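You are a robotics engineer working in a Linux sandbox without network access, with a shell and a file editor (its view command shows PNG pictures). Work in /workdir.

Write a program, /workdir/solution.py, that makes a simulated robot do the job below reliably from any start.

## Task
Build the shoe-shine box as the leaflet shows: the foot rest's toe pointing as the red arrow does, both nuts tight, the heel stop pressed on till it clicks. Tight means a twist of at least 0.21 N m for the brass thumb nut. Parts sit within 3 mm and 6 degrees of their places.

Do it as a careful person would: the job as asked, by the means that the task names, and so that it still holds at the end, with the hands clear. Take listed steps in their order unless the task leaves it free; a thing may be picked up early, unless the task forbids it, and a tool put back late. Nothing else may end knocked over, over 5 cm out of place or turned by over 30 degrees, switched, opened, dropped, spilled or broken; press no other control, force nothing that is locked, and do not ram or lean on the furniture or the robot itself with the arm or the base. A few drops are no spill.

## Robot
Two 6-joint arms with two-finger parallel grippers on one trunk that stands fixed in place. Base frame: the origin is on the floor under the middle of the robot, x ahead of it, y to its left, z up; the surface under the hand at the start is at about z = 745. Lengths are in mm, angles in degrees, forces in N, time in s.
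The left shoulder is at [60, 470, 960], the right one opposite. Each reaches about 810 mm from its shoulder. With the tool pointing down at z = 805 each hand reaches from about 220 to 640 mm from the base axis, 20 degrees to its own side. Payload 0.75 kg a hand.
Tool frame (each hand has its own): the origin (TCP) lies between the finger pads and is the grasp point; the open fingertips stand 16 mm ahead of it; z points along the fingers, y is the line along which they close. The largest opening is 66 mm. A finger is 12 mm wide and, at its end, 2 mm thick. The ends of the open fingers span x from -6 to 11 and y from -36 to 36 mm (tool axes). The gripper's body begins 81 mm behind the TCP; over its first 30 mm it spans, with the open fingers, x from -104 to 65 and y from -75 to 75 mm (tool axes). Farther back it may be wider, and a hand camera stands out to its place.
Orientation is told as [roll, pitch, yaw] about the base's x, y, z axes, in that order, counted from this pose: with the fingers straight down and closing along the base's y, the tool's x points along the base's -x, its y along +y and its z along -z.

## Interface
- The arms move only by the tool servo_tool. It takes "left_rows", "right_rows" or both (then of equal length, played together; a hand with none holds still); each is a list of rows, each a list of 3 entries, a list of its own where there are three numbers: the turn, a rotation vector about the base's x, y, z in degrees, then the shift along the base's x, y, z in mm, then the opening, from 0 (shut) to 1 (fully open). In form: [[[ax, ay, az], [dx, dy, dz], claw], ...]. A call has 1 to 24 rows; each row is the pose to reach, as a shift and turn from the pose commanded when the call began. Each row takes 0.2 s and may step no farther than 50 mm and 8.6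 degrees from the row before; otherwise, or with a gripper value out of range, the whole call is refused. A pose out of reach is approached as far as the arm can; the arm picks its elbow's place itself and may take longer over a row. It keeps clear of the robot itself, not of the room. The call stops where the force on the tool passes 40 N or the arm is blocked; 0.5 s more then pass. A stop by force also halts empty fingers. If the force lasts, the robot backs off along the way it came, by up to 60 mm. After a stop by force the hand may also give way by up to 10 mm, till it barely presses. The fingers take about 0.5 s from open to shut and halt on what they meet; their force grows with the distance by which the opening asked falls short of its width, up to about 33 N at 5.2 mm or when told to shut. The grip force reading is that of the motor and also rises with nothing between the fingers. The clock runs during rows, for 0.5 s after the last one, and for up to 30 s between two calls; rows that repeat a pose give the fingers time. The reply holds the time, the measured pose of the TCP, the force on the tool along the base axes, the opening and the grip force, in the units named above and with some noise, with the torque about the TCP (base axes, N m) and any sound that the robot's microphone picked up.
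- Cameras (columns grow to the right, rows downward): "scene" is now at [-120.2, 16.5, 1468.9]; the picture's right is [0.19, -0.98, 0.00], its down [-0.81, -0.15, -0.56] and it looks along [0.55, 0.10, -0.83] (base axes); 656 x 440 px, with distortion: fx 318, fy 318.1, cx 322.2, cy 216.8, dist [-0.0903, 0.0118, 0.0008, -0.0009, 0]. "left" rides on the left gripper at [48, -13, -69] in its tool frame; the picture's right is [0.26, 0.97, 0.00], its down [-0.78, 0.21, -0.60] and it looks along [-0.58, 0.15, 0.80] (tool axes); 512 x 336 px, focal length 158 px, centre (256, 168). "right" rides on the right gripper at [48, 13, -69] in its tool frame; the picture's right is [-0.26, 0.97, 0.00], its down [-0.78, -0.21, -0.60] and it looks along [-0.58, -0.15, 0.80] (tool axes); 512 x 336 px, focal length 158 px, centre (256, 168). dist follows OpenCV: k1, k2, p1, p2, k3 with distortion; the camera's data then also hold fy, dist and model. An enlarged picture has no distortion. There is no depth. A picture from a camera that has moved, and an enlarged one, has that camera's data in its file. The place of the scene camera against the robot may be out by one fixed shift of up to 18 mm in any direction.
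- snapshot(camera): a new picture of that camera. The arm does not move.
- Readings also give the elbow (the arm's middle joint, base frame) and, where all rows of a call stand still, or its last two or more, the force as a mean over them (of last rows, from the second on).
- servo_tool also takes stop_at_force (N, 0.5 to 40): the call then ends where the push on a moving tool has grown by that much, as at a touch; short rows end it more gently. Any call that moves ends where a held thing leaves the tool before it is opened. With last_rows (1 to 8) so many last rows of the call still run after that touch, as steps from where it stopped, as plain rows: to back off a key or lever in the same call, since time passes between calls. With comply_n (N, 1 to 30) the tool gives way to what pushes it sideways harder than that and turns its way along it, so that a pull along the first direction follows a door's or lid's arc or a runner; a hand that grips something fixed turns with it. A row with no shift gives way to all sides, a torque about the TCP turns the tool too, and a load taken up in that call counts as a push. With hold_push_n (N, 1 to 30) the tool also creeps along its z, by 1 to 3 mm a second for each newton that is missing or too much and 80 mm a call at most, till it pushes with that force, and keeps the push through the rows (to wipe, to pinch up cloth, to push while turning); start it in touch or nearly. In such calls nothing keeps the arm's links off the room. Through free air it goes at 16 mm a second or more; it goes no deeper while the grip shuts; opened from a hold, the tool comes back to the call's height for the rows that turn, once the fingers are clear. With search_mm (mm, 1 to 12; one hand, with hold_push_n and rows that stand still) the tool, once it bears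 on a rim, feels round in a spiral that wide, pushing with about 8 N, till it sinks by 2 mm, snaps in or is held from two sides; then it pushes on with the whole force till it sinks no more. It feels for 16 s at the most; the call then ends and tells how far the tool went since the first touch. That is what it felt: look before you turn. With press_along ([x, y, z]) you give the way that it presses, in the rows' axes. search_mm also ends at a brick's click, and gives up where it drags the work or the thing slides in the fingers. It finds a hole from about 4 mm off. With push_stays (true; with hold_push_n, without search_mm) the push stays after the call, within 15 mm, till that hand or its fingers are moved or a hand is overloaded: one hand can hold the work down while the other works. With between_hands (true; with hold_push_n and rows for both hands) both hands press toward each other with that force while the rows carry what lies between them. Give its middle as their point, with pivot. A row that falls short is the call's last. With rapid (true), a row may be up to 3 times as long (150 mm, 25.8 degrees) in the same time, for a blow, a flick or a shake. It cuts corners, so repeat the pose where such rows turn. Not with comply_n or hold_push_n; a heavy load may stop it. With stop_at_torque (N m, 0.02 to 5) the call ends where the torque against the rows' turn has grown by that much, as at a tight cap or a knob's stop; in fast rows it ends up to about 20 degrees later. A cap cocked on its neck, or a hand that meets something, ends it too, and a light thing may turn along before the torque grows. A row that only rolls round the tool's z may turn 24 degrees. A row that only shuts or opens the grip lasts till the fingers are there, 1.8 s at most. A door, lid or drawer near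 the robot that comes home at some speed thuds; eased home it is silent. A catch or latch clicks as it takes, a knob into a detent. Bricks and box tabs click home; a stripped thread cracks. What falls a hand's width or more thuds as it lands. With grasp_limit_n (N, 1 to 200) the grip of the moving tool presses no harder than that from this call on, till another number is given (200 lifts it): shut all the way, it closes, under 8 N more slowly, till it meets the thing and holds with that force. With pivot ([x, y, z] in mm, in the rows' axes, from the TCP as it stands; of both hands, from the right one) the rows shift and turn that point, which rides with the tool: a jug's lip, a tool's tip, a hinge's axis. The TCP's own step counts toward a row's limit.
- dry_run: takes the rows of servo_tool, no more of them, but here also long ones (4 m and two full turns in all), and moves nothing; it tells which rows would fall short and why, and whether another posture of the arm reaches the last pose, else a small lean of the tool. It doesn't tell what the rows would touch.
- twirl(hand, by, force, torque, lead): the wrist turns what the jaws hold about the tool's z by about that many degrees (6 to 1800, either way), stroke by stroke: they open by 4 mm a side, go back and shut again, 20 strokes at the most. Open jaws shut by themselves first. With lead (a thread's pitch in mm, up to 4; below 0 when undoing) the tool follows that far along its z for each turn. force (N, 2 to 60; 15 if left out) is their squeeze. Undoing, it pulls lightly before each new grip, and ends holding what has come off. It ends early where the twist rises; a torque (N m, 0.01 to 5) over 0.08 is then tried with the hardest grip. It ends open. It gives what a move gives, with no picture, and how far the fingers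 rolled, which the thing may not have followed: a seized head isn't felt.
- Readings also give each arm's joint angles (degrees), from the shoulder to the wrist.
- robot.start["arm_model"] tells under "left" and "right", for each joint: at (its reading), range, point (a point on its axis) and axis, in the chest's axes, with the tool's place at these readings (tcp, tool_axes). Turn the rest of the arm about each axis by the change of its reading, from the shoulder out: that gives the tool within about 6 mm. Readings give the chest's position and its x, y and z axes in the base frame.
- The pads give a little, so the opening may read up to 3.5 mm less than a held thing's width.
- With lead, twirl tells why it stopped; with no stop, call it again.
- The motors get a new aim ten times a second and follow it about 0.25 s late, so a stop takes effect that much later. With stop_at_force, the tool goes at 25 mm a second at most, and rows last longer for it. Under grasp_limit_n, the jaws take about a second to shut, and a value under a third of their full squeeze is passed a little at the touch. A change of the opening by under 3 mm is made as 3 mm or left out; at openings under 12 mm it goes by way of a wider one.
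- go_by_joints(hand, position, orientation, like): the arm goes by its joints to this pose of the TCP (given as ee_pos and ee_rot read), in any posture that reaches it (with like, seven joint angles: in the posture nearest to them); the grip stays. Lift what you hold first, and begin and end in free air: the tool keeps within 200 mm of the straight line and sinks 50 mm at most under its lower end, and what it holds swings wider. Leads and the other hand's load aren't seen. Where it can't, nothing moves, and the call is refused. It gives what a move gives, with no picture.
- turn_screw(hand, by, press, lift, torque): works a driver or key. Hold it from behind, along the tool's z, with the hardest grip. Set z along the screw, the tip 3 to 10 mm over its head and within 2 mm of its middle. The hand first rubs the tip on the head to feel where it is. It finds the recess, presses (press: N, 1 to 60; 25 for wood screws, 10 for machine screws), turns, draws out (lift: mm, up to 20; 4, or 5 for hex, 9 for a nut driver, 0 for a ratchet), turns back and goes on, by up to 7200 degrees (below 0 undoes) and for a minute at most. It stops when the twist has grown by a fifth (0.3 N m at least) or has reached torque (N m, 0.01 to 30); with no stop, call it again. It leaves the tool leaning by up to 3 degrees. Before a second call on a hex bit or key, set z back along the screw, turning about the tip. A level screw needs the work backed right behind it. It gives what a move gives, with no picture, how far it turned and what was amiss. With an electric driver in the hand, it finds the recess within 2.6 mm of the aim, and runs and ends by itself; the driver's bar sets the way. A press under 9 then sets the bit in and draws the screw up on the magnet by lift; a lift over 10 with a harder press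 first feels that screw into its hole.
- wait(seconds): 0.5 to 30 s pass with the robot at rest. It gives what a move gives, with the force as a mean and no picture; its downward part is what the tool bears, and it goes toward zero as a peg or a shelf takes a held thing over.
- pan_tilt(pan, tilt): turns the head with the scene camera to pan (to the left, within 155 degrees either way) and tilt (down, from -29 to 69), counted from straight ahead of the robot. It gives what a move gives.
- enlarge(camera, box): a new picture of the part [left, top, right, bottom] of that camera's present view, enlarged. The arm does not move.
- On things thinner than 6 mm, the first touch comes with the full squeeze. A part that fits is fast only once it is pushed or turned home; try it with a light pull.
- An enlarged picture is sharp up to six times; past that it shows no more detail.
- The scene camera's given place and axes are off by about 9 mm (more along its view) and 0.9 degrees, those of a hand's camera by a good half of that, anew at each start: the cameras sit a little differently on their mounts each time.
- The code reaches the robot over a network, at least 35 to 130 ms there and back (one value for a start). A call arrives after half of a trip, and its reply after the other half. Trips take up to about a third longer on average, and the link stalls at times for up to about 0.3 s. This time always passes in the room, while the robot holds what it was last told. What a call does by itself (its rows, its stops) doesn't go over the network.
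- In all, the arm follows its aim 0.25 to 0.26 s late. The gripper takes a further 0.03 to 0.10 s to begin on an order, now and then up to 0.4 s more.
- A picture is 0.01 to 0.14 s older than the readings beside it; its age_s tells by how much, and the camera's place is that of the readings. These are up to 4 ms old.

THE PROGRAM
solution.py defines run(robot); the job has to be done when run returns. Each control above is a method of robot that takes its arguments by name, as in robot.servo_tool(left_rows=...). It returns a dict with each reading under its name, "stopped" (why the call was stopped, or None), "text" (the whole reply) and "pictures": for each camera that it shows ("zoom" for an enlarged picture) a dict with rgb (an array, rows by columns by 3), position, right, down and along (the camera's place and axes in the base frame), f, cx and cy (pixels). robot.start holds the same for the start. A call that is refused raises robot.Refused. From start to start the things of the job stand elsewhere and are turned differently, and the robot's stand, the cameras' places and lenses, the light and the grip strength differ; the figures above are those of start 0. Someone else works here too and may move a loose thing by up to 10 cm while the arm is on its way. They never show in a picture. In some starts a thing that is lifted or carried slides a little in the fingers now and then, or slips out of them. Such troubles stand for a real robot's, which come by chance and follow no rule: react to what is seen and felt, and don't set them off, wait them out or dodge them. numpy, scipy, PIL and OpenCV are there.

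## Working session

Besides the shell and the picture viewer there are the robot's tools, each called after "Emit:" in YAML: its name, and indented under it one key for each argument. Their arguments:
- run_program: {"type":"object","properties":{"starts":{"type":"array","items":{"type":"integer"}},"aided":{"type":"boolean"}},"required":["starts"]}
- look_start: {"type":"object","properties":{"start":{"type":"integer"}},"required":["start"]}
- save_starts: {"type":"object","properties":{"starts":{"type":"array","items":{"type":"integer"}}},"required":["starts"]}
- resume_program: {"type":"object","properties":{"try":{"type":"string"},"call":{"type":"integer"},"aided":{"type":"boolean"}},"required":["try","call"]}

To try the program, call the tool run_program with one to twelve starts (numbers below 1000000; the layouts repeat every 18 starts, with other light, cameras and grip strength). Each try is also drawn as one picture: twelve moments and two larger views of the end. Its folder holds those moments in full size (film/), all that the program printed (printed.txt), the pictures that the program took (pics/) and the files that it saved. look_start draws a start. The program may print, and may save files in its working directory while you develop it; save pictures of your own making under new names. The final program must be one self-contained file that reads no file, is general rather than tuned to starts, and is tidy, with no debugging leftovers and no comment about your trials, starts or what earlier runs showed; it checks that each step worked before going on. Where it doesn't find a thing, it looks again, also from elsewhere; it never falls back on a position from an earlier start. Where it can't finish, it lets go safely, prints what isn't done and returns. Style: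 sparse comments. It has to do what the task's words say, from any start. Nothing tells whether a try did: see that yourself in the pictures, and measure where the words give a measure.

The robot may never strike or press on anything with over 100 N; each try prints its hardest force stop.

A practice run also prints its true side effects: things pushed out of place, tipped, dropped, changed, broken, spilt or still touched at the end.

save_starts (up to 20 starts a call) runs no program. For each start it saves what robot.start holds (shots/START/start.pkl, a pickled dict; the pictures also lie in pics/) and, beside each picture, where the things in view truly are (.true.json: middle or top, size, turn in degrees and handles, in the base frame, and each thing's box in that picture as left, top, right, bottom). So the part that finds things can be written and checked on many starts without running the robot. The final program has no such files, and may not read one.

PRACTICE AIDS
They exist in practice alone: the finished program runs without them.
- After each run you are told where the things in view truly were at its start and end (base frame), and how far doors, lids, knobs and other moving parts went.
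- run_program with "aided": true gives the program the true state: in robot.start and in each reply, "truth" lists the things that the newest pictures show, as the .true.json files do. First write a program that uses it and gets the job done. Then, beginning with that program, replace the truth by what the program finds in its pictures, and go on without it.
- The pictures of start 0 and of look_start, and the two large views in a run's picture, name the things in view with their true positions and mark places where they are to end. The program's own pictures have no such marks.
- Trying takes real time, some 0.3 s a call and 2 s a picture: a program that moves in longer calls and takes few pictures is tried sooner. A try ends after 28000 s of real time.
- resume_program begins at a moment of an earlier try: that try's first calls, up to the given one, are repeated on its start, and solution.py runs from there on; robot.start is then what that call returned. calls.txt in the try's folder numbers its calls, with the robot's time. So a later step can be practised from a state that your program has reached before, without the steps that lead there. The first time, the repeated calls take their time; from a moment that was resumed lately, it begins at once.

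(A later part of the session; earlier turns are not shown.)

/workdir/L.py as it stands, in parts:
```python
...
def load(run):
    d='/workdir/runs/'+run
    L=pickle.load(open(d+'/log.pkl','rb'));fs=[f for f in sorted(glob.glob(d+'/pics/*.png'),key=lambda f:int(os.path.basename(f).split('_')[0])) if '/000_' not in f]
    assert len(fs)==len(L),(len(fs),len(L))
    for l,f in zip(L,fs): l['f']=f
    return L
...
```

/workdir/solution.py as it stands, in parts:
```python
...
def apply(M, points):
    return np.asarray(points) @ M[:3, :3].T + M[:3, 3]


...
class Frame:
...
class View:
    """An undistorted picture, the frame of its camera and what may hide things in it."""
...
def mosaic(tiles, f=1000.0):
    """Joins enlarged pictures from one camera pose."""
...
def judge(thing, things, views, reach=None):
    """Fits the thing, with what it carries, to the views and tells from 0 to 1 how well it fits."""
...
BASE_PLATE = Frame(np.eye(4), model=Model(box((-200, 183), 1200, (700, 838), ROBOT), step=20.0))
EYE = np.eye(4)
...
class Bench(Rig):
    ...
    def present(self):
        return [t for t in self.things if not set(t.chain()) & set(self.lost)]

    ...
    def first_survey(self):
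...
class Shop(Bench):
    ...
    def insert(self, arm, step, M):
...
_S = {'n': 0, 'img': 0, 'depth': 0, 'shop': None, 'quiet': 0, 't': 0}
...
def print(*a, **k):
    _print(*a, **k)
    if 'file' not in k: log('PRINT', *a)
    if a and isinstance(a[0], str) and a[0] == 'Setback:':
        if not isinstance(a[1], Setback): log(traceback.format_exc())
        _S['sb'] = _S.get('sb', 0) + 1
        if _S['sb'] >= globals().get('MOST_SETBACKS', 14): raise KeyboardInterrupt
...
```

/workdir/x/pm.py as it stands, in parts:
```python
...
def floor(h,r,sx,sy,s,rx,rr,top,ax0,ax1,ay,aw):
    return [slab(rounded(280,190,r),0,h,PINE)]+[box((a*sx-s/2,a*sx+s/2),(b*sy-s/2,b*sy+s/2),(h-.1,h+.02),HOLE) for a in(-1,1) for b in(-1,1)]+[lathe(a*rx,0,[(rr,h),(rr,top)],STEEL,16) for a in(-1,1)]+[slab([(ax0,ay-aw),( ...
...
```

```bash
cd /workdir; export OMP_NUM_THREADS=1 OPENBLAS_NUM_THREADS=1; cat > x/survey.py <<'E'
"""survey.py [run ...]: first_survey on saved tiles against the truth"""
import sys,os,glob,json,pickle,time; sys.path.insert(0,os.environ.get('SOL','/workdir'))
import solution as S
from solution import *
S._S['quiet']=1; S.log=lambda *a:None
W=pickle.load(open('/workdir/x/worlds.pkl','rb'))
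def pic(f): return dict(json.load(open(f[:-3]+'json')),rgb=np.clip(cv2.imread(f)[:,:,::-1]*float(os.environ.get('GAIN',1)),0,255).astype('u1'))
class B(Bench):
    def __init__(s,run):
        fs=sorted(glob.glob('/workdir/runs/%s/pics/*.png'%run)); k=[i for i,f in enumerate(fs) if f.endswith('_scene.png')][1]
        s.snap=pic(fs[k]); s.tiles=[pic(f) for f in fs[k+1:k+7]]
        s.robot=s; s.head=Frame(EYE); s.cloth=None; s.looks=Counter(); s.floor, s.leaflet, s.rack = (Frame(EYE, kind=k) for k in ("floor", "leaflet", "rack")); s.lost=[]
    def sweep_both(s,*a): pass
    def pan_tilt(s,**k): pass
    def snapshot(s,**k): return dict(pictures=dict(scene=s.snap))
    def table_view(s): s.v=View(mosaic(s.tiles),s.head,s.cloth,[BASE_PLATE]); return s.v
for run in sys.argv[1:]:
    run=os.path.basename(run); b=B(run); t0=time.time(); b.first_survey(); T=W[int(run.split('start')[1])%18][0]
    G=[M for k,M in T if k=='floor'][0]@inv(b.floor.world); out=[]
    for t in b.things:
        if t.parent is None:
            if t in b.lost: out.append('%s LOST'%t.kind[:3]); continue
            d,M=min(((norm(apply(G@t.world,t.model.centre)-apply(M,t.model.centre)),M) for k,M in T if k==t.kind),key=lambda x:x[0],default=(0,G@t.world))
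            flip=t.kind in('foot rest','rack') and (G@t.world)[:3,0]@M[:3,0]<0.9
            out.append('%s %s%s%s'%(t.kind[:3],'%.2f'%judge(t,b.present(),[b.v]) if t.kind!='leaflet' else '',' !%d'%d if d>9 else '',' FLIP' if flip else ''))
    print(run,'%.0fs'%(time.time()-t0),*out,flush=True)
E
mkdir -p /tmp/old; cp solution.py /tmp/old/; cd /tmp; (SOL=/tmp/old python3 /workdir/x/survey.py /workdir/runs/006_start{0,1,2,3,4,5,6,7,8,9,10,11} > /tmp/s_old1 2>&1 & SOL=/tmp/old python3 /workdir/x/survey.py /workdir/runs/007_* /workdir/runs/027_* > /tmp/s_old2 2>&1; wait); cat /tmp/s_old1 /tmp/s_old2 | sed 's/ 0\./ /g'
```

```text
006_start0 18s flo 92 lea  rac 78 bri 76 foo 87 rai 93 rai 91 pos 82 pos 72 pos 73 pos 54 pil 85 pil 85 nut 90 nut 89 hee 93
006_start1 21s flo 89 lea  rac 75 bri 76 foo 84 rai 88 rai 87 pos 81 pos 67 pos 66 !64 pos LOST pil 83 pil 78 nut 78 nut 74 !11 hee 79
006_start2 20s flo 92 lea  rac 78 bri 83 foo 89 rai 90 rai 83 pos 80 pos 74 pos 58 !64 pos 58 pil 81 pil 82 nut 85 nut 85 hee 87
006_start3 17s flo 85 lea  rac 74 bri 73 foo 67 rai 80 rai 79 pos 67 pos 63 pos 63 pos 51 !22 pil 71 pil 72 nut 77 nut 76 hee 69
006_start4 19s flo 90 lea  rac 75 bri 81 foo 87 rai 89 rai 84 pos 73 !10 pos 74 pos 68 pos 65 pil 81 pil 77 nut 87 nut 80 hee 86
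006_start5 17s flo 87 lea  rac 75 bri 88 foo 90 rai 95 rai 94 pos 85 pos 74 pos 73 !9 pos 71 pil 82 pil 80 nut 85 nut 84 hee 88
006_start6 17s flo 93 lea  rac 77 bri 85 foo 92 rai 94 rai 94 pos 78 pos 75 pos 71 pos 70 pil 86 pil 85 nut 87 nut 85 hee 90
006_start7 18s flo 90 lea  rac 77 bri 82 foo 88 rai 87 rai 87 pos 78 pos 73 pos 57 pos 55 !12 pil 80 pil 73 nut 86 nut 76 hee 84
006_start8 21s flo 87 lea  rac 77 bri 82 foo 86 rai 89 rai 86 pos 82 pos 82 pos 67 pos 53 pil 74 pil 77 nut 84 nut 83 hee 83
006_start9 19s flo 90 lea  rac 79 bri 85 foo 87 rai 91 rai 90 pos 85 pos 77 pos 74 pos 60 pil 79 pil 79 nut 88 nut 86 hee 88
006_start10 15s flo 92 lea  rac 80 bri 74 foo 92 rai 95 rai 94 pos 86 pos 80 pos 75 pos 72 pil 84 pil 85 nut 86 nut 80 hee 93
006_start11 16s flo 86 lea  rac 75 bri 73 foo 87 rai 92 rai 92 pos 78 pos 77 pos 71 pos 69 pil 81 pil 81 nut 86 nut 81 hee 90
007_start12 19s flo 81 lea  rac 73 bri 69 foo 75 rai 93 rai 90 pos 68 pos 67 pos 62 pos LOST pil 82 pil 81 nut 82 nut 77 hee 91
007_start13 19s flo 88 lea  rac 77 bri 81 foo 68 rai 81 rai 81 pos 72 pos 69 pos 70 pos 70 pil 74 pil 71 nut 85 nut 79 hee 75
007_start14 17s flo 92 lea  rac 80 bri 84 foo 88 rai 91 rai 90 pos 78 pos 70 pos 69 pos 56 pil 83 pil 82 nut 89 nut 80 hee 92
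007_start15 18s flo 89 lea  rac 77 bri 75 foo 87 rai 93 rai 91 pos 79 pos 73 pos 71 pos 73 pil 82 pil 84 nut 87 nut 85 hee 91
007_start16 19s flo 89 lea  rac 80 bri 91 foo 88 rai 94 rai 92 pos 73 pos 72 pos 67 pos 59 pil 84 pil 82 nut 90 nut 88 hee 95
007_start17 19s flo 90 lea  rac 79 bri 80 foo 89 rai 91 rai 90 pos 86 pos 76 pos 67 pos 63 pil 81 pil 79 nut 80 nut 79 hee 83
027_start109 19s flo 90 lea  rac 74 bri 83 foo 90 rai 95 rai 94 pos 85 pos 74 pos 67 pos LOST pil 88 pil 83 nut 87 !11 nut 88 hee 91
027_start119 16s flo 91 lea  rac 78 bri 73 foo 91 rai 93 rai 92 pos 81 pos 75 pos 73 pos 73 pil 86 pil 85 nut 90 nut 87 hee 89
027_start121 20s flo 94 lea  rac 77 bri 90 foo 87 rai 93 rai 89 pos 73 pos 74 pos 71 pos 64 pil 82 pil 82 nut 89 nut 88 hee 91
027_start134 18s flo 68 lea  rac 74 bri LOST foo LOST rai 83 rai 75 pos 83 pos 80 pos 70 pos 68 pil 67 pil 64 nut 83 nut 75 hee 53
```

```bash
cd /workdir; ls; wc -l src/*.py; cat mk.sh; cat x/ed.py; cat src/a_geom.py src/b_parts.py
```

```text
L.py
log.txt
m.py
mk.sh
pics
runs
shots
solution.py
src
start0
t1.py
t10.py
t11.py
t12.py
t13.py
t14.py
t15.py
t16.py
t17.py
t18.py
t19.py
t2.py
t20.py
t21.py
t22.py
t23.py
t24.py
t25.py
t26.py
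t27.py
t28.py
t29.py
t3.py
t30.py
t31.py
t32.py
t33.py
t34.py
t35.py
t36.py
t37.py
t38.py
t39.py
t4.py
t40.py
t41.py
t42.py
t43.py
t44.py
t45.py
t46.py
t47.py
t5.py
t6.py
t7.py
t8.py
t9.py
v
x
   199 src/a_geom.py
    76 src/b_parts.py
   207 src/c_vision.py
   209 src/d_find.py
   347 src/e_arm.py
   310 src/f_plan.py
   275 src/g_sight.py
   431 src/h_work.py
   155 src/i_job.py
  2209 total
#!/bin/bash
# mk.sh [checkpoint [experiment file]]
cd /workdir; { cat src/*.py; if [ -n "$1" ]; then echo "RESUME='$1'"; else echo RESUME=None; fi; cat x/tail.py; [ -n "$2" ] && cat $2; } > solution.py; python3 -c "import solution"
def sub(f,a,b,n=1):
    f='/workdir/'+(f if '/' in f else 'src/'+f+'.py');s=open(f).read(); assert a in s,(f,a); open(f,'w').write(s.replace(a,b,n))
def cut(f,a,b,new):
    f='/workdir/'+(f if '/' in f else 'src/'+f+'.py');s=open(f).read();i=s.index(a);j=s.index(b,i+1) if b else len(s);open(f,'w').write(s[:i]+new+s[j:])
"""Builds the shoe-shine box. Lengths are in mm, angles in radians."""
import functools
import itertools
from collections import Counter, namedtuple
from contextlib import suppress

import cv2
import numpy as np
from numpy.linalg import inv, norm
from scipy.linalg import block_diag
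from scipy.optimize import least_squares
from scipy.spatial import ConvexHull, cKDTree
from scipy.spatial.transform import Rotation

cv2.setNumThreads(1)
DEG = np.pi / 180
TABLE_Z = 745.0
UP = np.array([0.0, 0.0, 1.0])
DOWN = np.diag([-1.0, 1.0, -1.0])


# ---------------------------------------------------------------- geometry

def rot_x(a):
    c, s = np.cos(a), np.sin(a)
    return np.array([[1, 0, 0], [0, c, -s], [0, s, c]])


def rot_y(a):
    c, s = np.cos(a), np.sin(a)
    return np.array([[c, 0, s], [0, 1, 0], [-s, 0, c]])


def rot_z(a):
    c, s = np.cos(a), np.sin(a)
    return np.array([[c, -s, 0], [s, c, 0], [0, 0, 1]])


def pose(p=(0, 0, 0), R=None):
    M = np.eye(4)
    M[:3, 3] = p
    if R is not None:
        M[:3, :3] = R
    return M


def flat(x, y, z=0.0, yaw=0.0):
    return pose((x, y, z), rot_z(yaw))


def raised(M, dz):
    return pose((0, 0, dz)) @ M


def apply(M, points):
    return np.asarray(points) @ M[:3, :3].T + M[:3, 3]


def rotvec(R):
    return Rotation.from_matrix(R).as_rotvec()


def rotmat(v):
    return cv2.Rodrigues(np.array(v, float))[0]


def twist(v):
    return pose(v[:3], rotmat(v[3:]))


def untwist(M):
    return np.r_[M[:3, 3], rotvec(M[:3, :3])]


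def blend(A, B, s):
    return pose(A[:3, 3] + s * (B[:3, 3] - A[:3, 3]), rotmat(s * rotvec(B[:3, :3] @ A[:3, :3].T)) @ A[:3, :3])


def yaw_of(M):
    return np.arctan2(M[1, 0] - M[0, 1], M[0, 0] + M[1, 1])


def acos(c):
    return np.arccos(min(max(c, -1.0), 1.0))


def wrap(a, period=2 * np.pi):
    return (a + period / 2) % period - period / 2


def unit(v):
    return v / (norm(v, axis=-1, keepdims=True) + 1e-12)


def spread(shift, turn):
    """Six standard deviations from mm and degrees."""
    return np.r_[np.broadcast_to(shift, 3), np.broadcast_to(turn, 3) * DEG]


class Frame:
    def __init__(self, local, parent=None, model=None, kind=None):
        self.local, self.parent, self.kind = local, parent, kind
        self.model = MODELS[kind] if kind else model

    @property
    def world(self):
        return self.local if self.parent is None else self.parent.world @ self.local

    def chain(self):
        return [self] + (self.parent.chain() if self.parent else [])

    def attach(self, parent):
        world = self.world
        self.parent, self.local = parent, world if parent is None else inv(parent.world) @ world


class Model:
    """A union of convex solids, each given as (corner points, material)."""

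    def __init__(self, *solids, step=1.0):
        planes, owner, edges, self.faces = [], [], [], []
        for k, (points, _) in enumerate(solids):
            hull = ConvexHull(points)
            _, first, face = np.unique(hull.equations.round(4) + 0.0, axis=0, return_index=True, return_inverse=True)
            face = face.ravel()
            for i, j in zip(*np.nonzero(face[:, None] < face[hull.neighbors])):
                a, b = points[np.delete(hull.simplices[i], j)]
                n = int(np.ceil(norm(b - a) / step))
                sides = hull.equations[[i, hull.neighbors[i, j]], :3].ravel()
                edges.append(np.c_[a + np.outer(np.arange(n) + 0.5, (b - a) / n), np.tile(np.r_[(b - a) / n, sides], (n, 1))])
            planes.append(hull.equations[first])
            owner += [k] * len(first)
        self.planes, self.owner = np.vstack(planes), np.array(owner)
        self.first = np.searchsorted(self.owner, np.arange(len(solids)))
        self.material = np.array([m for _, m in solids])
        self.points, self.steps, self.side_a, self.side_b = np.split(np.vstack(edges), 4, axis=1)
        self.smooth = (self.side_a * self.side_b).sum(1) > np.cos(24 * DEG)
        self.solids = [p for p, _ in solids]
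        self.corners = np.vstack(self.solids)
        self.low, self.high = self.corners.min(0), self.corners.max(0)
        self.centre = (self.low + self.high) / 2
        self.radius = norm(self.corners - self.centre, axis=1).max()
        cloud = np.vstack([self.corners, self.points])
        self.cloud = cloud[np.unique((cloud // 5).astype(int), axis=0, return_index=True)[1]]
        self.body = self.solids[0] if self.radius > 160 else self.corners[ConvexHull(self.corners).vertices]

    def cast(self, origin, rays):
        """Distance along each ray to the first hit, and the plane that is hit."""
        slope = rays @ self.planes[:, :3].T
        slope[slope == 0] = 1e-12
        t = -(self.planes[:, :3] @ origin + self.planes[:, 3]) / slope
        inward = np.where(slope < 0, t, -np.inf)
        enter = np.maximum.reduceat(inward, self.first, axis=1)
        leave = np.minimum.reduceat(np.where(slope > 0, t, np.inf), self.first, axis=1)
        enter[(enter > leave) | (enter < 0)] = np.inf
        solid = enter.argmin(1)
        return enter.min(1), np.where(self.owner == solid[:, None], inward, -np.inf).argmax(1)

    def distance(self, points):
        """A lower bound on the distance of each point; negative inside."""
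        d = points @ self.planes[:, :3].T + self.planes[:, 3]
        return np.maximum.reduceat(d, self.first, axis=-1).min(-1)


def gap(a, A, b, B, enough=30.0):
    """Distance between two models at poses A and B, where it is under `enough`."""
    M, least = inv(A) @ B, enough
    if norm(apply(M, b.centre) - a.centre) < a.radius + b.radius + enough:
        for solid, other in ((a, b), (b, a)):
            p = apply(M, other.cloud)
            p = p[((p > solid.low - enough) & (p < solid.high + enough)).all(1)]
            least = min(least, solid.distance(p).min()) if len(p) else least
            M = inv(M)
    return least


def slab(outline, z0, z1, material):
    return np.array([(x, y, z) for x, y in outline for z in (z0, z1)], float), material


def box(x, y, z, material):
    """Each of x, y, z is a (low, high) pair or a width about zero."""
    spans = [(-s / 2, s / 2) if np.isscalar(s) else s for s in (x, y, z)]
    return np.array(list(itertools.product(*spans)), float), material


def lathe(x, y, profile, material, sides=24):
    a = np.arange(sides) * 2 * np.pi / sides
    return np.vstack([np.c_[x + r * np.cos(a), y + r * np.sin(a), np.full(sides, z)] for r, z in profile]), material


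def disc(x, y, diameter, z, material):
    return lathe(x, y, [(diameter / 2, z - 0.1), (diameter / 2, z + 0.02)], material)


def rounded(length, width, radius):
    a = np.linspace(0, np.pi / 2, 6)
    return [(sx * (length / 2 - radius + radius * np.cos(t)), sy * (width / 2 - radius + radius * np.sin(t)))
            for sx in (-1, 1) for sy in (-1, 1) for t in a]


# ---------------------------------------------------------------- the kit (origin: middle of the underside)

CLOTH, PINE, WALNUT, RED, BRASS, BLACK, STEEL, HOLE, BIRCH, PAPER, FINGER, ROBOT = range(12)
SIGNS = (-1, 1)
CORNERS = ((1, 1), (-1, 1), (-1, -1), (1, -1))
SOLE = [(-94.5, 11), (-93.6, 15), (-91.5, 18.4), (-88.5, 20.4), (-84.5, 21.5), (38, 29.2), (45, 29.1), (52, 28),
        (89.5, 18.2), (94, 16.4), (97.2, 13.1), (99, 9.4), (99.5, 5.4)]


def peg(x, y, diameter, z0, z1):
    r = diameter / 2
    return lathe(x, y, [(r, z0), (r, z1 - 2.2), (r - 1, z1)], PINE)


def board(length, height, material, bevels=1):
    """A 6 mm board that is bevelled along its lower edge, or along both."""
    profile = [(1.6, 0), (3, 3.4)] + ([(3, height - 3.4), (1.6, height)] if bevels == 2 else [(3, height)])
    return np.array([(a * length / 2, b * y, z) for a, b in CORNERS for y, z in profile]), material


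MODELS = {
    "floor": Model(slab(rounded(280, 190, 8), 3, 21, PINE), box(200, 120, (0, 3), HOLE),
                   slab([(40.7, -94.9), (40.7, -77.5), (60, -86.2)], 20.9, 21.02, STEEL),
                   *[box((112 * a - 8.2, 112 * a + 8.2), (66 * b - 8.2, 66 * b + 8.2), (20.9, 21.02), HOLE) for a, b in CORNERS],
                   *[lathe(112 * a, 0, [(2.9, 21), (2.9, 141.8), (2.1, 143)], STEEL, 16) for a in SIGNS]),
    "post": Model(box(15.6, 15.6, (0, 14), WALNUT), box((-14, 3.9), (-14, 3.9), (14, 98), WALNUT),
                  box((-7, 14), (-7, 14), (14, 98), WALNUT), box((11.1, 14), (-14, -7), (14, 98), WALNUT),
                  box((-14, -7), (11.1, 14), (14, 98), WALNUT), peg(0, 0, 8, 98, 110)),
    "side wall": Model(board(209, 37, RED), box((-104.5, -3.6), 6, (37, 55), RED), box((3.6, 104.5), 6, (37, 55), RED)),
    "end wall": Model(board(117, 83, RED, 2)),
    "divider": Model(board(139.6, 37, PINE), box(163, 6, (37, 55), PINE)),
    "rail": Model(slab(rounded(28, 160, 3.5), 0, 14, WALNUT), disc(0, 0, 6.7, 14, HOLE),
                  *[disc(0, 66 * a, 8.5, 14, HOLE) for a in SIGNS]),
    "bridge": Model(slab(rounded(256, 40, 6.5), 0, 14, PINE), *[disc(112 * a, 0, 6.9, 14, HOLE) for a in SIGNS],
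                    *[peg(45 * a, 0, 10, 14, 25) for a in SIGNS]),
    "nut": Model(lathe(0, 0, [(9.5, 0), (9.5, 6)], BRASS), lathe(0, 0, [(14.7, 6), (14.7, 15), (13.7, 16)], BRASS),
                 disc(0, 0, 6.4, 16, HOLE)),
    "pillar": Model(lathe(0, 0, [(14, 0), (14, 11), (11, 16.6)], WALNUT), lathe(0, 0, [(11, 16.6), (14, 22), (14, 34)], WALNUT),
                    peg(0, 0, 10, 34, 45)),
    "foot rest": Model(slab(SOLE + [(x, -y) for x, y in SOLE], 0, 13, PINE), *[disc(45 * a, 0, 10.5, 13, HOLE) for a in SIGNS],
                       *[lathe(-77, 10 * a, [(2.5, 13), (2.5, 22)], STEEL, 16) for a in SIGNS],
                       *[box((x - 3, x + 3), 33.4, (12.9, 13.02), STEEL) for x in (-22.3, -10.3, 1.7, 13.7, 25.7, 61.7, 73.7)]),
    "heel stop": Model(slab(rounded(17.8, 37.6, 4.5), 0, 16.5, BLACK)),
    "rack": Model(box((-115, 178), 224, (0, 6), BIRCH), box((127, 178), 224, (6, 21), BIRCH),
                  *[box((x + 8 * a - 4.5, x + 8 * a + 4.5), 90, (6, 20), BIRCH) for x in (-94, -47, 0, 47, 94) for a in SIGNS]),
    "leaflet": Model((np.array([(x, y, z) for x, z in ((0, 0), (140, 252), (150, 0)) for y in (-211, 211)], float), PAPER)),
}
KIT = {"bridge": 1, "foot rest": 1, "rail": 2, "post": 4, "pillar": 2, "nut": 2, "heel stop": 1}
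HALF_TURNS = [flat(0, 0), flat(0, 0, 0, np.pi)]
QUARTER_TURNS = [flat(0, 0, 0, k * np.pi / 2) for k in range(4)]
ROUND = ("nut", "pillar")
RESTS = {"post": [rot_y(a * DEG) for a in (0, 90, 76, 104)], "pillar": [rot_y(0), rot_y(np.pi / 2)]}
RACK_SLOTS = ((-94, "divider"), (-47, "side wall"), (0, "side wall"), (47, "end wall"), (94, "end wall"))

# Per material: mean tone, its scatter, and how the hues go with each other and with brightness.
TONES = np.array([
    (.01, .00, 4.68, .025, .02, .30, .30, .04, .03), (.36, -.27, 4.89, .03, .045, .36, -.42, -.10, .16),
    (.42, -.17, 3.95, .04, .06, .65, -.77, -.11, .16), (1.06, -.05, 3.79, .10, .045, .30, 1.03, -.08, .12),
    (.24, -.61, 4.81, .05, .21, .51, -.29, -.11, .45), (.12, .08, 3.71, .025, .025, .39, .07, .03, .04),
    (.25, -.12, 4.80, .08, .14, .45, -.50, .00, .00), (.44, -.39, 3.60, .15, .25, .60, -.50, .00, .00),
    (.29, -.19, 4.50, .025, .035, .38, -.34, -.07, .05), (.15, .03, 5.10, .022, .03, .25, .00, .00, .00),
    (.13, .05, 3.83, .03, .03, .49, .00, .02, .02), (.13, .05, 3.83, .03, .03, .49, .00, .02, .02)])
TONE_MEAN = TONES[:, :3]
TONE_ROOT = np.array([np.array([[1, -a, a * c - b], [0, 1, -c], [0, 0, 1]]) / t[3:6, None] for t in TONES for a, b, c in [t[6:]]])

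FINGER_TIP = [(-1.45, 0, 16), (8.75, 0, 16), (-1.45, 1, 16), (8.75, 1, 16),
              (-17.25, 4.2, -30), (17.15, 5.1, -30), (-15.25, 21.8, -30), (17.15, 23.8, -30)]
FINGER_BASE = [(x, y, z) for x, z in ((-17, -28), (17.5, -28), (-29, -58), (26, -42), (26, -58)) for y in (5, 27)]


def fingers(width, material):
    solids = [(FINGER_TIP, material), (FINGER_BASE, ROBOT)]
    return Model(*[((np.array(p) + [0, width / 2, 0]) * [1, s, 1], m) for p, m in solids for s in SIGNS],
                 step=1.0 if material == FINGER else 4.0)
```

```bash
cd /workdir; cat src/c_vision.py src/d_find.py
```

```text
# ---------------------------------------------------------------- fitting models to pictures

class View:
    """An undistorted picture, the frame of its camera and what may hide things in it."""

    def __init__(self, picture, frame, cloth=None, blockers=()):
        self.frame, self.cloth, self.blockers = frame, cloth, list(blockers)
        self.f, self.centre = picture["f"], np.array([picture["cx"], picture["cy"]]) - 0.5
        self.rgb = cv2.GaussianBlur(picture["rgb"].astype(np.float32), (0, 0), 0.8)
        self.size = np.array(self.rgb.shape[1::-1])

    def project(self, p):
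        return self.centre + self.f * p[..., :2] / np.maximum(p[..., 2:], 1.0)

    def pixels(self, points):
        return self.project(apply(inv(self.frame.world), points))

    def holds(self, uv, margin=0):
        return ((uv >= margin) & (uv <= self.size - 1 - margin)).all(-1)

    def rays(self, uv):
        return unit(np.c_[(uv - self.centre) / self.f, np.ones(len(uv))]) @ self.frame.world[:3, :3].T

    def colours(self, uv, image=None):
        uv = uv.astype(np.float32)
        return cv2.remap(self.rgb if image is None else image, uv[..., 0], uv[..., 1], cv2.INTER_LINEAR,
                         borderMode=cv2.BORDER_REPLICATE)

    def trace(self, uv, things, blocked=True, subject=None):
        """Distance, material and surface normal of what each pixel shows; the subject wins over what it touches."""
        eye, rays = self.frame.world[:3, 3], self.rays(uv)
        depth = (eye[2] - TABLE_Z + 2) / np.maximum(-rays[:, 2], 1e-3)
        material, normal = np.full(len(uv), CLOTH), np.tile(UP, (len(uv), 1))
        for thing in itertools.chain(things, self.blockers if blocked else ()):
            M, model = thing.world, thing.model
            to_centre = apply(M, model.centre) - eye
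            near = np.nonzero(to_centre @ to_centre - np.maximum(rays @ to_centre, 0) ** 2 < model.radius ** 2)[0]
            if len(near):
                t, plane = model.cast((eye - M[:3, 3]) @ M[:3, :3], rays[near] @ M[:3, :3])
                t += 2.5 * (subject not in (None, thing) and thing.kind is not None)
                hit = t < depth[near]
                near, plane = near[hit], plane[hit]
                depth[near], material[near] = t[hit], model.material[model.owner[plane]]
                normal[near] = model.planes[plane, :3] @ M[:3, :3].T
        return depth, material, normal


def tone(rgb):
    """Two hue coordinates and the brightness, all logarithmic."""
    c = np.log(rgb + 6.0)
    return np.stack([c[..., 0] - c[..., 1], c[..., 2] - c[..., 1], c.mean(-1)], -1)


def cloth_hue(view):
    x, y = np.meshgrid(np.arange(240, 700, 8), np.arange(-440, 560, 8))
    uv = view.pixels(np.c_[x.ravel(), y.ravel(), np.full(x.size, TABLE_Z)])
    t = tone(view.colours(uv[view.holds(uv, 3)][None]))[0]
    t = t[t[:, 2] > 4]
    return np.r_[np.median(t[t[:, 0] < np.percentile(t[:, 0], 10) + 0.08], axis=0)[:2], 0]


def likeness(view, rgb, material):
    """From 0 to 1: how well the colours suit the materials, with hues judged against the table's cloth."""
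    if view.cloth is None:
        return np.ones(rgb.shape[:-1])
    d = (TONE_ROOT[material] @ (tone(rgb) - view.cloth - TONE_MEAN[material])[..., None])[..., 0]
    return 1 / (1 + ((d * d).sum(-1) / 16) ** 2)


def materials(view, rgb):
    """The probability of each material, along a new last axis."""
    t = (tone(rgb) - view.cloth).astype(np.float32)
    odds = np.full(t.shape[:-1] + (len(TONES),), 1e-9, np.float32)
    for m in (CLOTH, PINE, WALNUT, RED, BRASS, BLACK, BIRCH, PAPER):
        d = (t - TONE_MEAN[m].astype(np.float32)) @ TONE_ROOT[m].T.astype(np.float32)
        odds[..., m] = np.linalg.det(TONE_ROOT[m]) ** 0.7 / (1 + (d * d).sum(-1) / 6) ** 4
    return odds / odds.sum(-1, keepdims=True)


class Edges:
    """Points on a thing's visible edges and how much each place along their normals looks like that edge."""

    def __init__(self, view, thing, things, reach, most=350):
        self.view, self.thing, self.reach, self.count = view, thing, reach, 0
        model, M = thing.model, inv(view.frame.world) @ thing.world
        to_eye = inv(M)[:3, 3] - model.points
        front_a, front_b = (to_eye * model.side_a).sum(1) > 0, (to_eye * model.side_b).sum(1) > 0
        i = np.nonzero(np.where(model.smooth, front_a != front_b, front_a | front_b))[0]
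        p = apply(M, model.points[i])
        uv = view.project(p)
        step = view.project(p + model.steps[i] @ M[:3, :3].T) - uv
        length = norm(step, axis=1) * (view.holds(uv, 5) & (p[:, 2] > 20))
        keep = np.diff(np.cumsum(length) // max(3.0, length.sum() / (3 * most)), prepend=0) > 0
        if not keep.any():
            return
        i, p, uv, along = i[keep], p[keep], uv[keep], unit(step[keep])
        across = along[:, ::-1] * [1, -1]
        things = [thing] + [t for t in things if t is not thing]
        depth, material, normal = view.trace(np.vstack([uv, uv - 2.5 * across, uv + 2.5 * across]), things, subject=thing)
        material, normal = material.reshape(3, -1)[1:], normal.reshape(3, -1, 3)[1:]
        keep = (depth[:len(uv)] > norm(p, axis=1) - 0.4) & (material != ROBOT).all(0)
        keep &= (material[0] != material[1]) | ((normal[0] * normal[1]).sum(1) < 0.8)
        keep = np.nonzero(keep)[0]
        keep = keep[::len(keep) // most + 1]
        self.count = len(keep)
        if self.count:
            self.index, self.p, self.uv, self.across = i[keep], p[keep], uv[keep], across[keep]
            self.material, self.normal = material[:, keep], normal[:, keep]
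            self.search(along[keep])

    def search(self, along):
        view, offsets = self.view, np.arange(-self.reach - 3, self.reach + 4)
        grid = self.uv[:, None] + offsets[:, None] * self.across[:, None]
        rgb = sum(view.colours(grid + s * along[:, None]) for s in (-2, 0, 2)) / 3
        slope = norm(rgb[:, 2:] - rgb[:, :-2], axis=2)
        lo, mid, hi = slope[:, 1:-3], slope[:, 2:-2], slope[:, 3:-1]
        before, after = rgb[:, :-6], rgb[:, 6:]
        contrast = norm(after - before, axis=2) / (0.06 * np.minimum(before, after).mean(2) + 7)
        score = ((mid >= lo) & (mid > hi) & view.holds(grid[:, 3:-3], 2)) * contrast ** 3 / (1 + contrast ** 3)
        score *= np.minimum(mid / (0.25 * norm(after - before, axis=2) + 1e-6), 1) ** 2
        for side, rgb in enumerate((before, after)):
            material = self.material[side][:, None]
            floor = np.where(material == CLOTH, 0.3, 0.1)
            score *= floor + (1 - floor) * likeness(view, rgb, material)
        rise = self.normal[1, :, 2] - self.normal[0, :, 2]
        lit = (self.material[0] == self.material[1]) & (abs(rise) > 0.7)
        score[lit[:, None] & ((after - before).sum(2) * rise[:, None] < 0)] *= 0.2
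        best, rows = np.argsort(-score, axis=1)[:, :4], np.arange(self.count)[:, None]
        self.weight = score[rows, best]
        self.offset = best - self.reach + np.clip(0.5 * (hi - lo) / np.maximum(2 * mid - lo - hi, 1e-6), -0.5, 0.5)[rows, best]

    def jacobian(self, frames):
        view, p = self.view, self.p
        camera = view.frame.world
        pull = np.c_[self.across, -(self.across * p[:, :2]).sum(1) / p[:, 2]] * (view.f / p[:, 2:])
        columns = []
        for frame in frames:
            sign = (frame in self.thing.chain()) - (frame in view.frame.chain())
            M = inv(frame.world) @ camera
            force = sign * pull @ M[:3, :3].T
            columns += [force, np.cross(apply(M, p), force)]
        return np.hstack(columns)

    def support(self, within=1.3):
        """Number of points that have their edge where the model puts it."""
        return (self.weight * np.exp(-0.5 * (self.offset / within) ** 2)).max(1).sum() if self.count else 0.0

    def share(self, within=1.3):
        return self.support(within) / max(self.count, 12)


def settle(J, offset, weight, info, pull, x, widths):
    """Robust least squares, narrowing in on the edge candidates."""
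    for width in widths:
        w = weight * np.exp(-0.5 * ((offset - (J @ x)[:, None]) / width) ** 2)
        total = w.sum(1)
        trust = total / (total + 0.1) / max(width, 2.0) ** 2
        H = (J.T * trust) @ J + info
        x = np.linalg.solve(H, J.T @ (trust * (w * offset).sum(1) / (total + 1e-9)) + pull)
    return x, H, np.log1p(w.max(1) / 0.1).sum()


def fit(pairs, free, things=(), reach=None, rounds=(6, 4)):
    """Moves the free frames until the models lie on the pictures' edges.

    pairs: (view, thing); free: frame -> six standard deviations or a covariance, in its own axes.
    Returns the edges of each pair and the covariance of the frames.
    """
    frames = list(free)
    prior = [frame.local for frame in frames]
    cov = block_diag(*[np.diag(s ** 2) if s.ndim == 1 else s for s in free.values()]) + 1e-12 * np.eye(6 * len(frames))
    H = info = inv(cov)
    for k, span in enumerate(((reach,) if reach else ()) + rounds):
        edges = [e for e in (Edges(view, thing, things, span) for view, thing in pairs) if e.count]
        if not edges:
            break
        J = np.vstack([e.jacobian(frames) for e in edges])
        offset, weight = np.vstack([e.offset for e in edges]), np.vstack([e.weight for e in edges])
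        away = np.concatenate([untwist(inv(M) @ frame.local) for M, frame in zip(prior, frames)])
        starts, widths = [np.zeros(len(info))], [2.5, 2, 1.5, 1.2, 1.2]
        if reach and k == 0:
            trials = np.random.default_rng(0).standard_normal((1500, len(info))) @ np.linalg.cholesky(cov).T
            some = slice(None, None, len(J) // 250 + 1)
            width = max(reach / 9, 2.0)
            miss = (offset[some] - (trials @ J[some].T)[..., None]).astype(np.float32) / width
            votes = (weight[some].astype(np.float32) / (1 + miss * miss) ** 2).max(2).sum(1)
            starts += list(trials[np.argsort(-votes)[:7]])
            widths = [width * 1.3, width, width, width * 0.7, 2.5, 2, 2, 1.5]
        results = [settle(J, offset, weight, info, -info @ away, x, widths) for x in starts]
        x, H, _ = max(results, key=lambda r: r[2] - 3 * (r[0] + away) @ info @ (r[0] + away))
        for frame, v in zip(frames, x.reshape(-1, 6)):
            frame.local = frame.local @ twist(v)
    return [Edges(view, thing, things, 4) for view, thing in pairs], inv(H)


def mosaic(tiles, f=1000.0):
    """Joins enlarged pictures from one camera pose."""
    ends = [(np.array([[0, 0], t["rgb"].shape[1::-1]]) - [t["cx"], t["cy"]]) * f / t["f"] for t in tiles]
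    low, high = np.floor(np.min(ends, (0, 1))), np.max(ends, (0, 1))
    rgb = np.zeros((*(high - low).astype(int)[::-1], 3), np.uint8)
    for tile, (corner, _) in sorted(zip(tiles, ends), key=lambda pair: pair[0]["f"]):
        k = f / tile["f"]
        cv2.warpAffine(tile["rgb"], np.c_[k * np.eye(2), corner - low + (k - 1) / 2], rgb.shape[1::-1], rgb,
                       cv2.INTER_LINEAR, cv2.BORDER_TRANSPARENT)
    return dict(tiles[0], rgb=rgb, f=f, cx=-low[0], cy=-low[1])


# ---------------------------------------------------------------- finding things on the table

LOOKS_LIKE = np.eye(len(TONES), dtype=np.float32)
for _material, _seen_as, _weight in ((PINE, BIRCH, 0.8), (PINE, BRASS, 0.6), (WALNUT, BIRCH, 0.4), (WALNUT, PAPER, 0.25),
                                     (BIRCH, PINE, 0.5), (BIRCH, WALNUT, 0.4), (STEEL, slice(1, None), 0.7), (HOLE, slice(1, None), 0.7)):
    LOOKS_LIKE[_material, _seen_as] = _weight


def family(thing, things):
    return [thing] + [t for t in things if t is not thing and thing in t.chain()]


def rest_on(kind, R, x, y, ground=TABLE_Z):
    """The pose with this turn whose middle is over (x, y) and whose lowest point is on the ground."""
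    model = MODELS[kind]
    centre = R @ model.centre
    return pose((x - centre[0], y - centre[1], ground - (model.corners @ R[2]).min()), R)


def loose(thing, shift, turn, lift=0.2, tilt=0.1):
    """Covariance, in the thing's own axes, of a pose that is mostly free along the table."""
    R, c = thing.world[:3, :3].T, thing.model.centre
    J = np.block([[R, np.cross(np.eye(3), c) @ R], [np.zeros((3, 3)), R]])
    return J @ np.diag(spread((shift, shift, lift), (tilt, tilt, turn)) ** 2) @ J.T


def leeway(thing):
    """How far a resting thing may be off in height and tilt: a leaning one more."""
    return (3, 6) if abs(wrap(acos(thing.world[2, 2]), np.pi / 2)) > 4 * DEG else (0.5, 0.1)


def colour_share(view, thing, things):
    """How well the colours suit the thing where it should show, and how much of it shows."""
    corners = view.pixels(apply(thing.world, thing.model.corners))
    uv = np.random.default_rng(0).uniform(corners.min(0), corners.max(0), (400, 2))
    depth, material, _ = view.trace(uv, [thing], False)
    own = material != CLOTH
    shown = own & view.holds(uv) & (view.trace(uv, [t for t in things if t is not thing])[0] > depth)
    if shown.sum() < 5:
        return 0.0, 0.0
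    odds = materials(view, view.colours(uv[shown][None]))[0]
    return (odds * LOOKS_LIKE[material[shown]]).sum(1).mean(), shown.sum() / own.sum()


class Survey:
    """A view laid flat on the table's plane, searched by colour and outline."""

    CELL, LOW, HIGH = 2.5, np.array([150, -760]), np.array([1100, 860])

    def __init__(self, view, table=None):
        self.view, self.eye = view, view.frame.world[:3, 3]
        x, y = np.meshgrid(*[np.arange(a, b, self.CELL) for a, b in zip(self.LOW, self.HIGH)], indexing="ij")
        p = apply(inv(view.frame.world), np.stack([x, y, np.full_like(x, TABLE_Z)], -1))
        uv = view.project(p)
        self.seen = view.holds(uv) & (p[..., 2] > 20)
        self.odds = np.zeros((*x.shape, len(TONES)), np.float32)
        self.odds[self.seen] = materials(view, view.colours(uv)[self.seen])
        self.table = self.outline_of(CLOTH, 3) if table is None else table
        self.seen &= ~self.cover(view.blockers)

    def outline_of(self, material, size, within=1):
        mask = cv2.morphologyEx(((self.odds[..., material] > 0.7) * within).astype(np.uint8), cv2.MORPH_OPEN, np.ones((size, size)))
        contour = max(cv2.findContours(mask, cv2.RETR_EXTERNAL, cv2.CHAIN_APPROX_SIMPLE)[0], key=cv2.contourArea)
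        return (cv2.convexHull(contour)[:, 0, ::-1] * self.CELL + self.LOW).astype(np.float32)

    def cells(self, points):
        scale = (self.eye[2] - TABLE_Z) / np.maximum(self.eye[2] - points[..., 2:], 10)
        return (self.eye[:2] + (points[..., :2] - self.eye[:2]) * scale - self.LOW) / self.CELL

    def above(self, cell, z):
        return self.eye[:2] + (cell * self.CELL + self.LOW - self.eye[:2]) * (self.eye[2] - z) / (self.eye[2] - TABLE_Z)

    def fill(self, outlines):
        mask = np.zeros(self.seen.shape, np.uint8)
        for cells in outlines:
            cv2.fillConvexPoly(mask, cv2.convexHull(np.clip(cells[:, ::-1], -9e3, 9e3).round().astype(np.int32)), 1)
        return mask > 0

    def cover(self, things):
        return self.fill(self.cells(apply(t.world, p)) for t in things for p in t.model.solids)

    def leaflet(self):
        inside = cv2.erode(self.fill([(self.table - self.LOW) / self.CELL]).astype(np.uint8), np.ones((21, 21)))
        inside = inside * (cv2.blur(self.odds[..., CLOTH], (5, 5)) < 0.03)
        hull = self.outline_of(PAPER, 2, inside)
        sides = np.roll(hull, -1, 0) - hull
        k = np.argmax(abs(sides[:, 1]) * (hull[:, 0] < hull[:, 0].min() + 90))
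        yaw = wrap(np.arctan2(-sides[k, 0], sides[k, 1]), np.pi)
        local = (hull - hull[k]) @ rot_z(yaw)[:2, :2]
        front = local[local[:, 0] < 25, 1]
        return flat(*hull[k], TABLE_Z, yaw) @ flat(0, (front.min() + front.max()) / 2)

    def candidates(self, thing, things, count):
        """The likeliest (turn, cell) of the thing among what the other things leave unexplained."""
        kin = family(thing, things)
        others = [t for t in things if t not in kin]
        own = thing.model.material[0]
        evidence = self.odds @ LOOKS_LIKE[[t.model.material[0] for t in kin]].max(0)
        evidence *= 1 - 0.4 * self.cover([t for t in others if t.kind == "leaflet"])
        evidence = np.where(self.cover([t for t in others if t.kind in ("rack", "floor")]),
                            self.odds[..., own] * (1, 0.3)[own in (PINE, BIRCH)], evidence)
        hidden = self.cover([t for t in others if t.kind not in ("rack", "floor", "leaflet")]) | ~self.seen
        inner, outer = (cv2.blur(np.where(hidden, fill, evidence), (2, 2)) for fill in (0.3, 0.1))
        stride = 1 + (thing.model.radius > 40) + (thing.model.radius > 140)
        seeds = cv2.blur(outer, (5, 5)) * self.fill([(self.table - self.LOW) / self.CELL])
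        seeds = np.argwhere(seeds[::stride, ::stride] > 0.25) * stride
        shape = np.vstack([apply(inv(thing.world) @ t.world, t.model.body) for t in kin]) - thing.model.centre
        tiles, found = seeds // 40, []
        for tile in np.unique(tiles, axis=0):
            cells = seeds[(tiles == tile).all(1)]
            for rest in RESTS.get(thing.kind, [np.eye(3)]):
                upright, body = rest[2, 2] > 0.99, shape @ rest.T
                height = TABLE_Z - body[:, 2].min()
                centre = np.r_[self.above(cells.mean(0), height), height]
                period = np.pi * {"post": 0.5, "rack": 2}.get(upright and thing.kind, 1)
                steps = 1 if upright and thing.kind in ROUND else int(period * norm(body[:, :2], axis=1).max() / (4 + 2 * stride)) + 2
                for yaw in np.arange(steps) * period / steps:
                    at = cells[:, None] + self.template(self.cells(centre + body @ rot_z(yaw).T) - cells.mean(0), 1 + stride / 2)
                    at = np.ravel_multi_index((at[..., 0], at[..., 1]), inner.shape, mode="clip")
                    score = inner.take(at[:, :64]).mean(1) - 0.7 * outer.take(at[:, 64:]).mean(1)
                    found += [(score[k] + 0.04 * upright, rot_z(yaw) @ rest, cells[k]) for k in np.argsort(-score)[:2]]
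        chosen = []
        for score, R, cell in sorted(found, key=lambda f: -f[0]):
            if score < 0.2 or len(chosen) == count:
                break
            near = [S for S, c in chosen if norm(cell - c) * self.CELL < 12 + 0.1 * thing.model.radius]
            if not any(abs(R[2, 2] - S[2, 2]) < 0.5 and (thing.kind in ROUND + ("post",) or np.trace(R @ S.T) > 2.5) for S in near):
                chosen.append((R, cell))
        return chosen

    @staticmethod
    def template(cells, margin):
        """64 cells inside an outline and 32 just outside."""
        hull = cv2.convexHull(cells.astype(np.float32))[:, 0]
        hull = np.vstack([hull, hull[:1]])
        arc = np.r_[0, np.cumsum(norm(np.diff(hull, axis=0), axis=1))]
        ring = np.stack([np.interp(np.arange(32) * arc[-1] / 32, arc, c) for c in hull.T], 1)
        out = unit((np.roll(ring, -1, 0) - np.roll(ring, 1, 0))[:, ::-1] * [1, -1]) * margin
        return np.vstack([ring - out, 0.6 * ring + 0.4 * ring.mean(0), ring + 1.2 * out]).round().astype(int)

    def poses(self, thing, things, count):
        others = [t for t in things if thing not in t.chain()]
        for R, cell in self.candidates(thing, things, count):
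            height = rest_on(thing.kind, R, 0, 0)[2, 3] + R[2] @ thing.model.centre
            for rise in (0, 6, 21):
                x, y = self.above(cell, height + rise)
                if abs(ground_at(x, y, others) - TABLE_Z - rise) < 2 or rise == 0 and ground_at(x, y, others) < TABLE_Z + 7:
                    for turn in HALF_TURNS[:1 + (thing.kind in ("foot rest", "floor") or R[2, 2] < 0.9)]:
                        yield rest_on(thing.kind, turn[:3, :3] @ R, x, y, TABLE_Z + rise)


def judge(thing, things, views, reach=None):
    """Fits the thing, with what it carries, to the views and tells from 0 to 1 how well it fits."""
    kin = family(thing, things)
    others = [t for t in things if t not in kin]
    tilt = acos(thing.world[2, 2])
    leaning = leeway(thing)[0] > 1
    free = loose(thing, 5, 5 if thing.model.radius > 70 else 14, *leeway(thing))
    edges, _ = fit([(v, t) for v in views for t in kin], {thing: free}, others + kin, reach, (4,))
    colours, shown = np.array([colour_share(e.view, e.thing, others + kin) for e in edges]).T
    if shown.max() < 0.1 or any(gap(thing.model, thing.world, t.model, t.world, 0) < -4.5 for t in others):
        return 0.0
    score = np.average(np.sqrt([e.share() for e in edges] * colours), weights=shown)
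    return score * shown.max() ** 0.25 * (0.85 if leaning else 0.92 if tilt > 0.5 else 1)


def by_arrow(floor, views):
    """The floor's pose, turned about if that is where its red arrow is."""
    spots = np.array([apply(floor.world @ M, [(44, -90, 21), (44, -82, 21), (47, -86, 21), (53, -86, 21)]) for M in HALF_TURNS])
    red = sum(materials(v, v.colours(v.pixels(spots)))[..., RED] * v.holds(v.pixels(spots)) for v in views)
    return floor.local @ HALF_TURNS[red.sum(1).argmax()]


def locate(lost, things, survey, shunned=()):
    """Finds the lost things among the known ones, the surest first, but not at shunned poses; returns those that stay lost."""
    view, lost = survey.view, list(lost)
    for least in (0.66, 0.5, 0.4):
        known = [t for t in things if not set(lost) & set(t.chain())]
        options = []
        for thing in {t.kind: t for t in lost}.values():
            present, before = known + family(thing, things), thing.local
            count = 2 + 2 * sum(t.kind == thing.kind for t in lost) * (1 + (thing.kind in RESTS)) - (thing.model.radius > 150)
            for thing.local in list(survey.poses(thing, present, count)):
                score = judge(thing, present, [view], int(11 * view.f / (survey.eye[2] - TABLE_Z)))
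                if score > least and all(norm((thing.local - M)[:3] @ np.r_[thing.model.centre, 1]) > 12 for M in shunned):
                    options.append((score + 0.0005 * thing.model.radius, thing.kind, thing.local, survey.cover([thing])))
            thing.local = before
        taken = np.zeros_like(survey.seen)
        for _, kind, M, mask in sorted(options, key=lambda o: -o[0]):
            thing = next((t for t in lost if t.kind == kind), None)
            if thing and (mask & taken).sum() < 0.4 * mask.sum():
                about_turn = kind == "floor" and M[:3, 0] @ thing.local[:3, 0] < 0
                thing.local, taken = M @ HALF_TURNS[int(about_turn)], taken | mask
                lost.remove(thing)
        if not lost:
            break
    return lost


def ground_at(x, y, things):
    """The height of the table, or of the floor or rack, under a point."""
    tops = [TABLE_Z]
    for thing in things:
        if thing.kind in ("rack", "floor"):
            eye = apply(inv(thing.world), (x, y, TABLE_Z + 30))
            tops.append(TABLE_Z + 30 - thing.model.cast(eye, -UP[None])[0][0])
    return max(tops)
```

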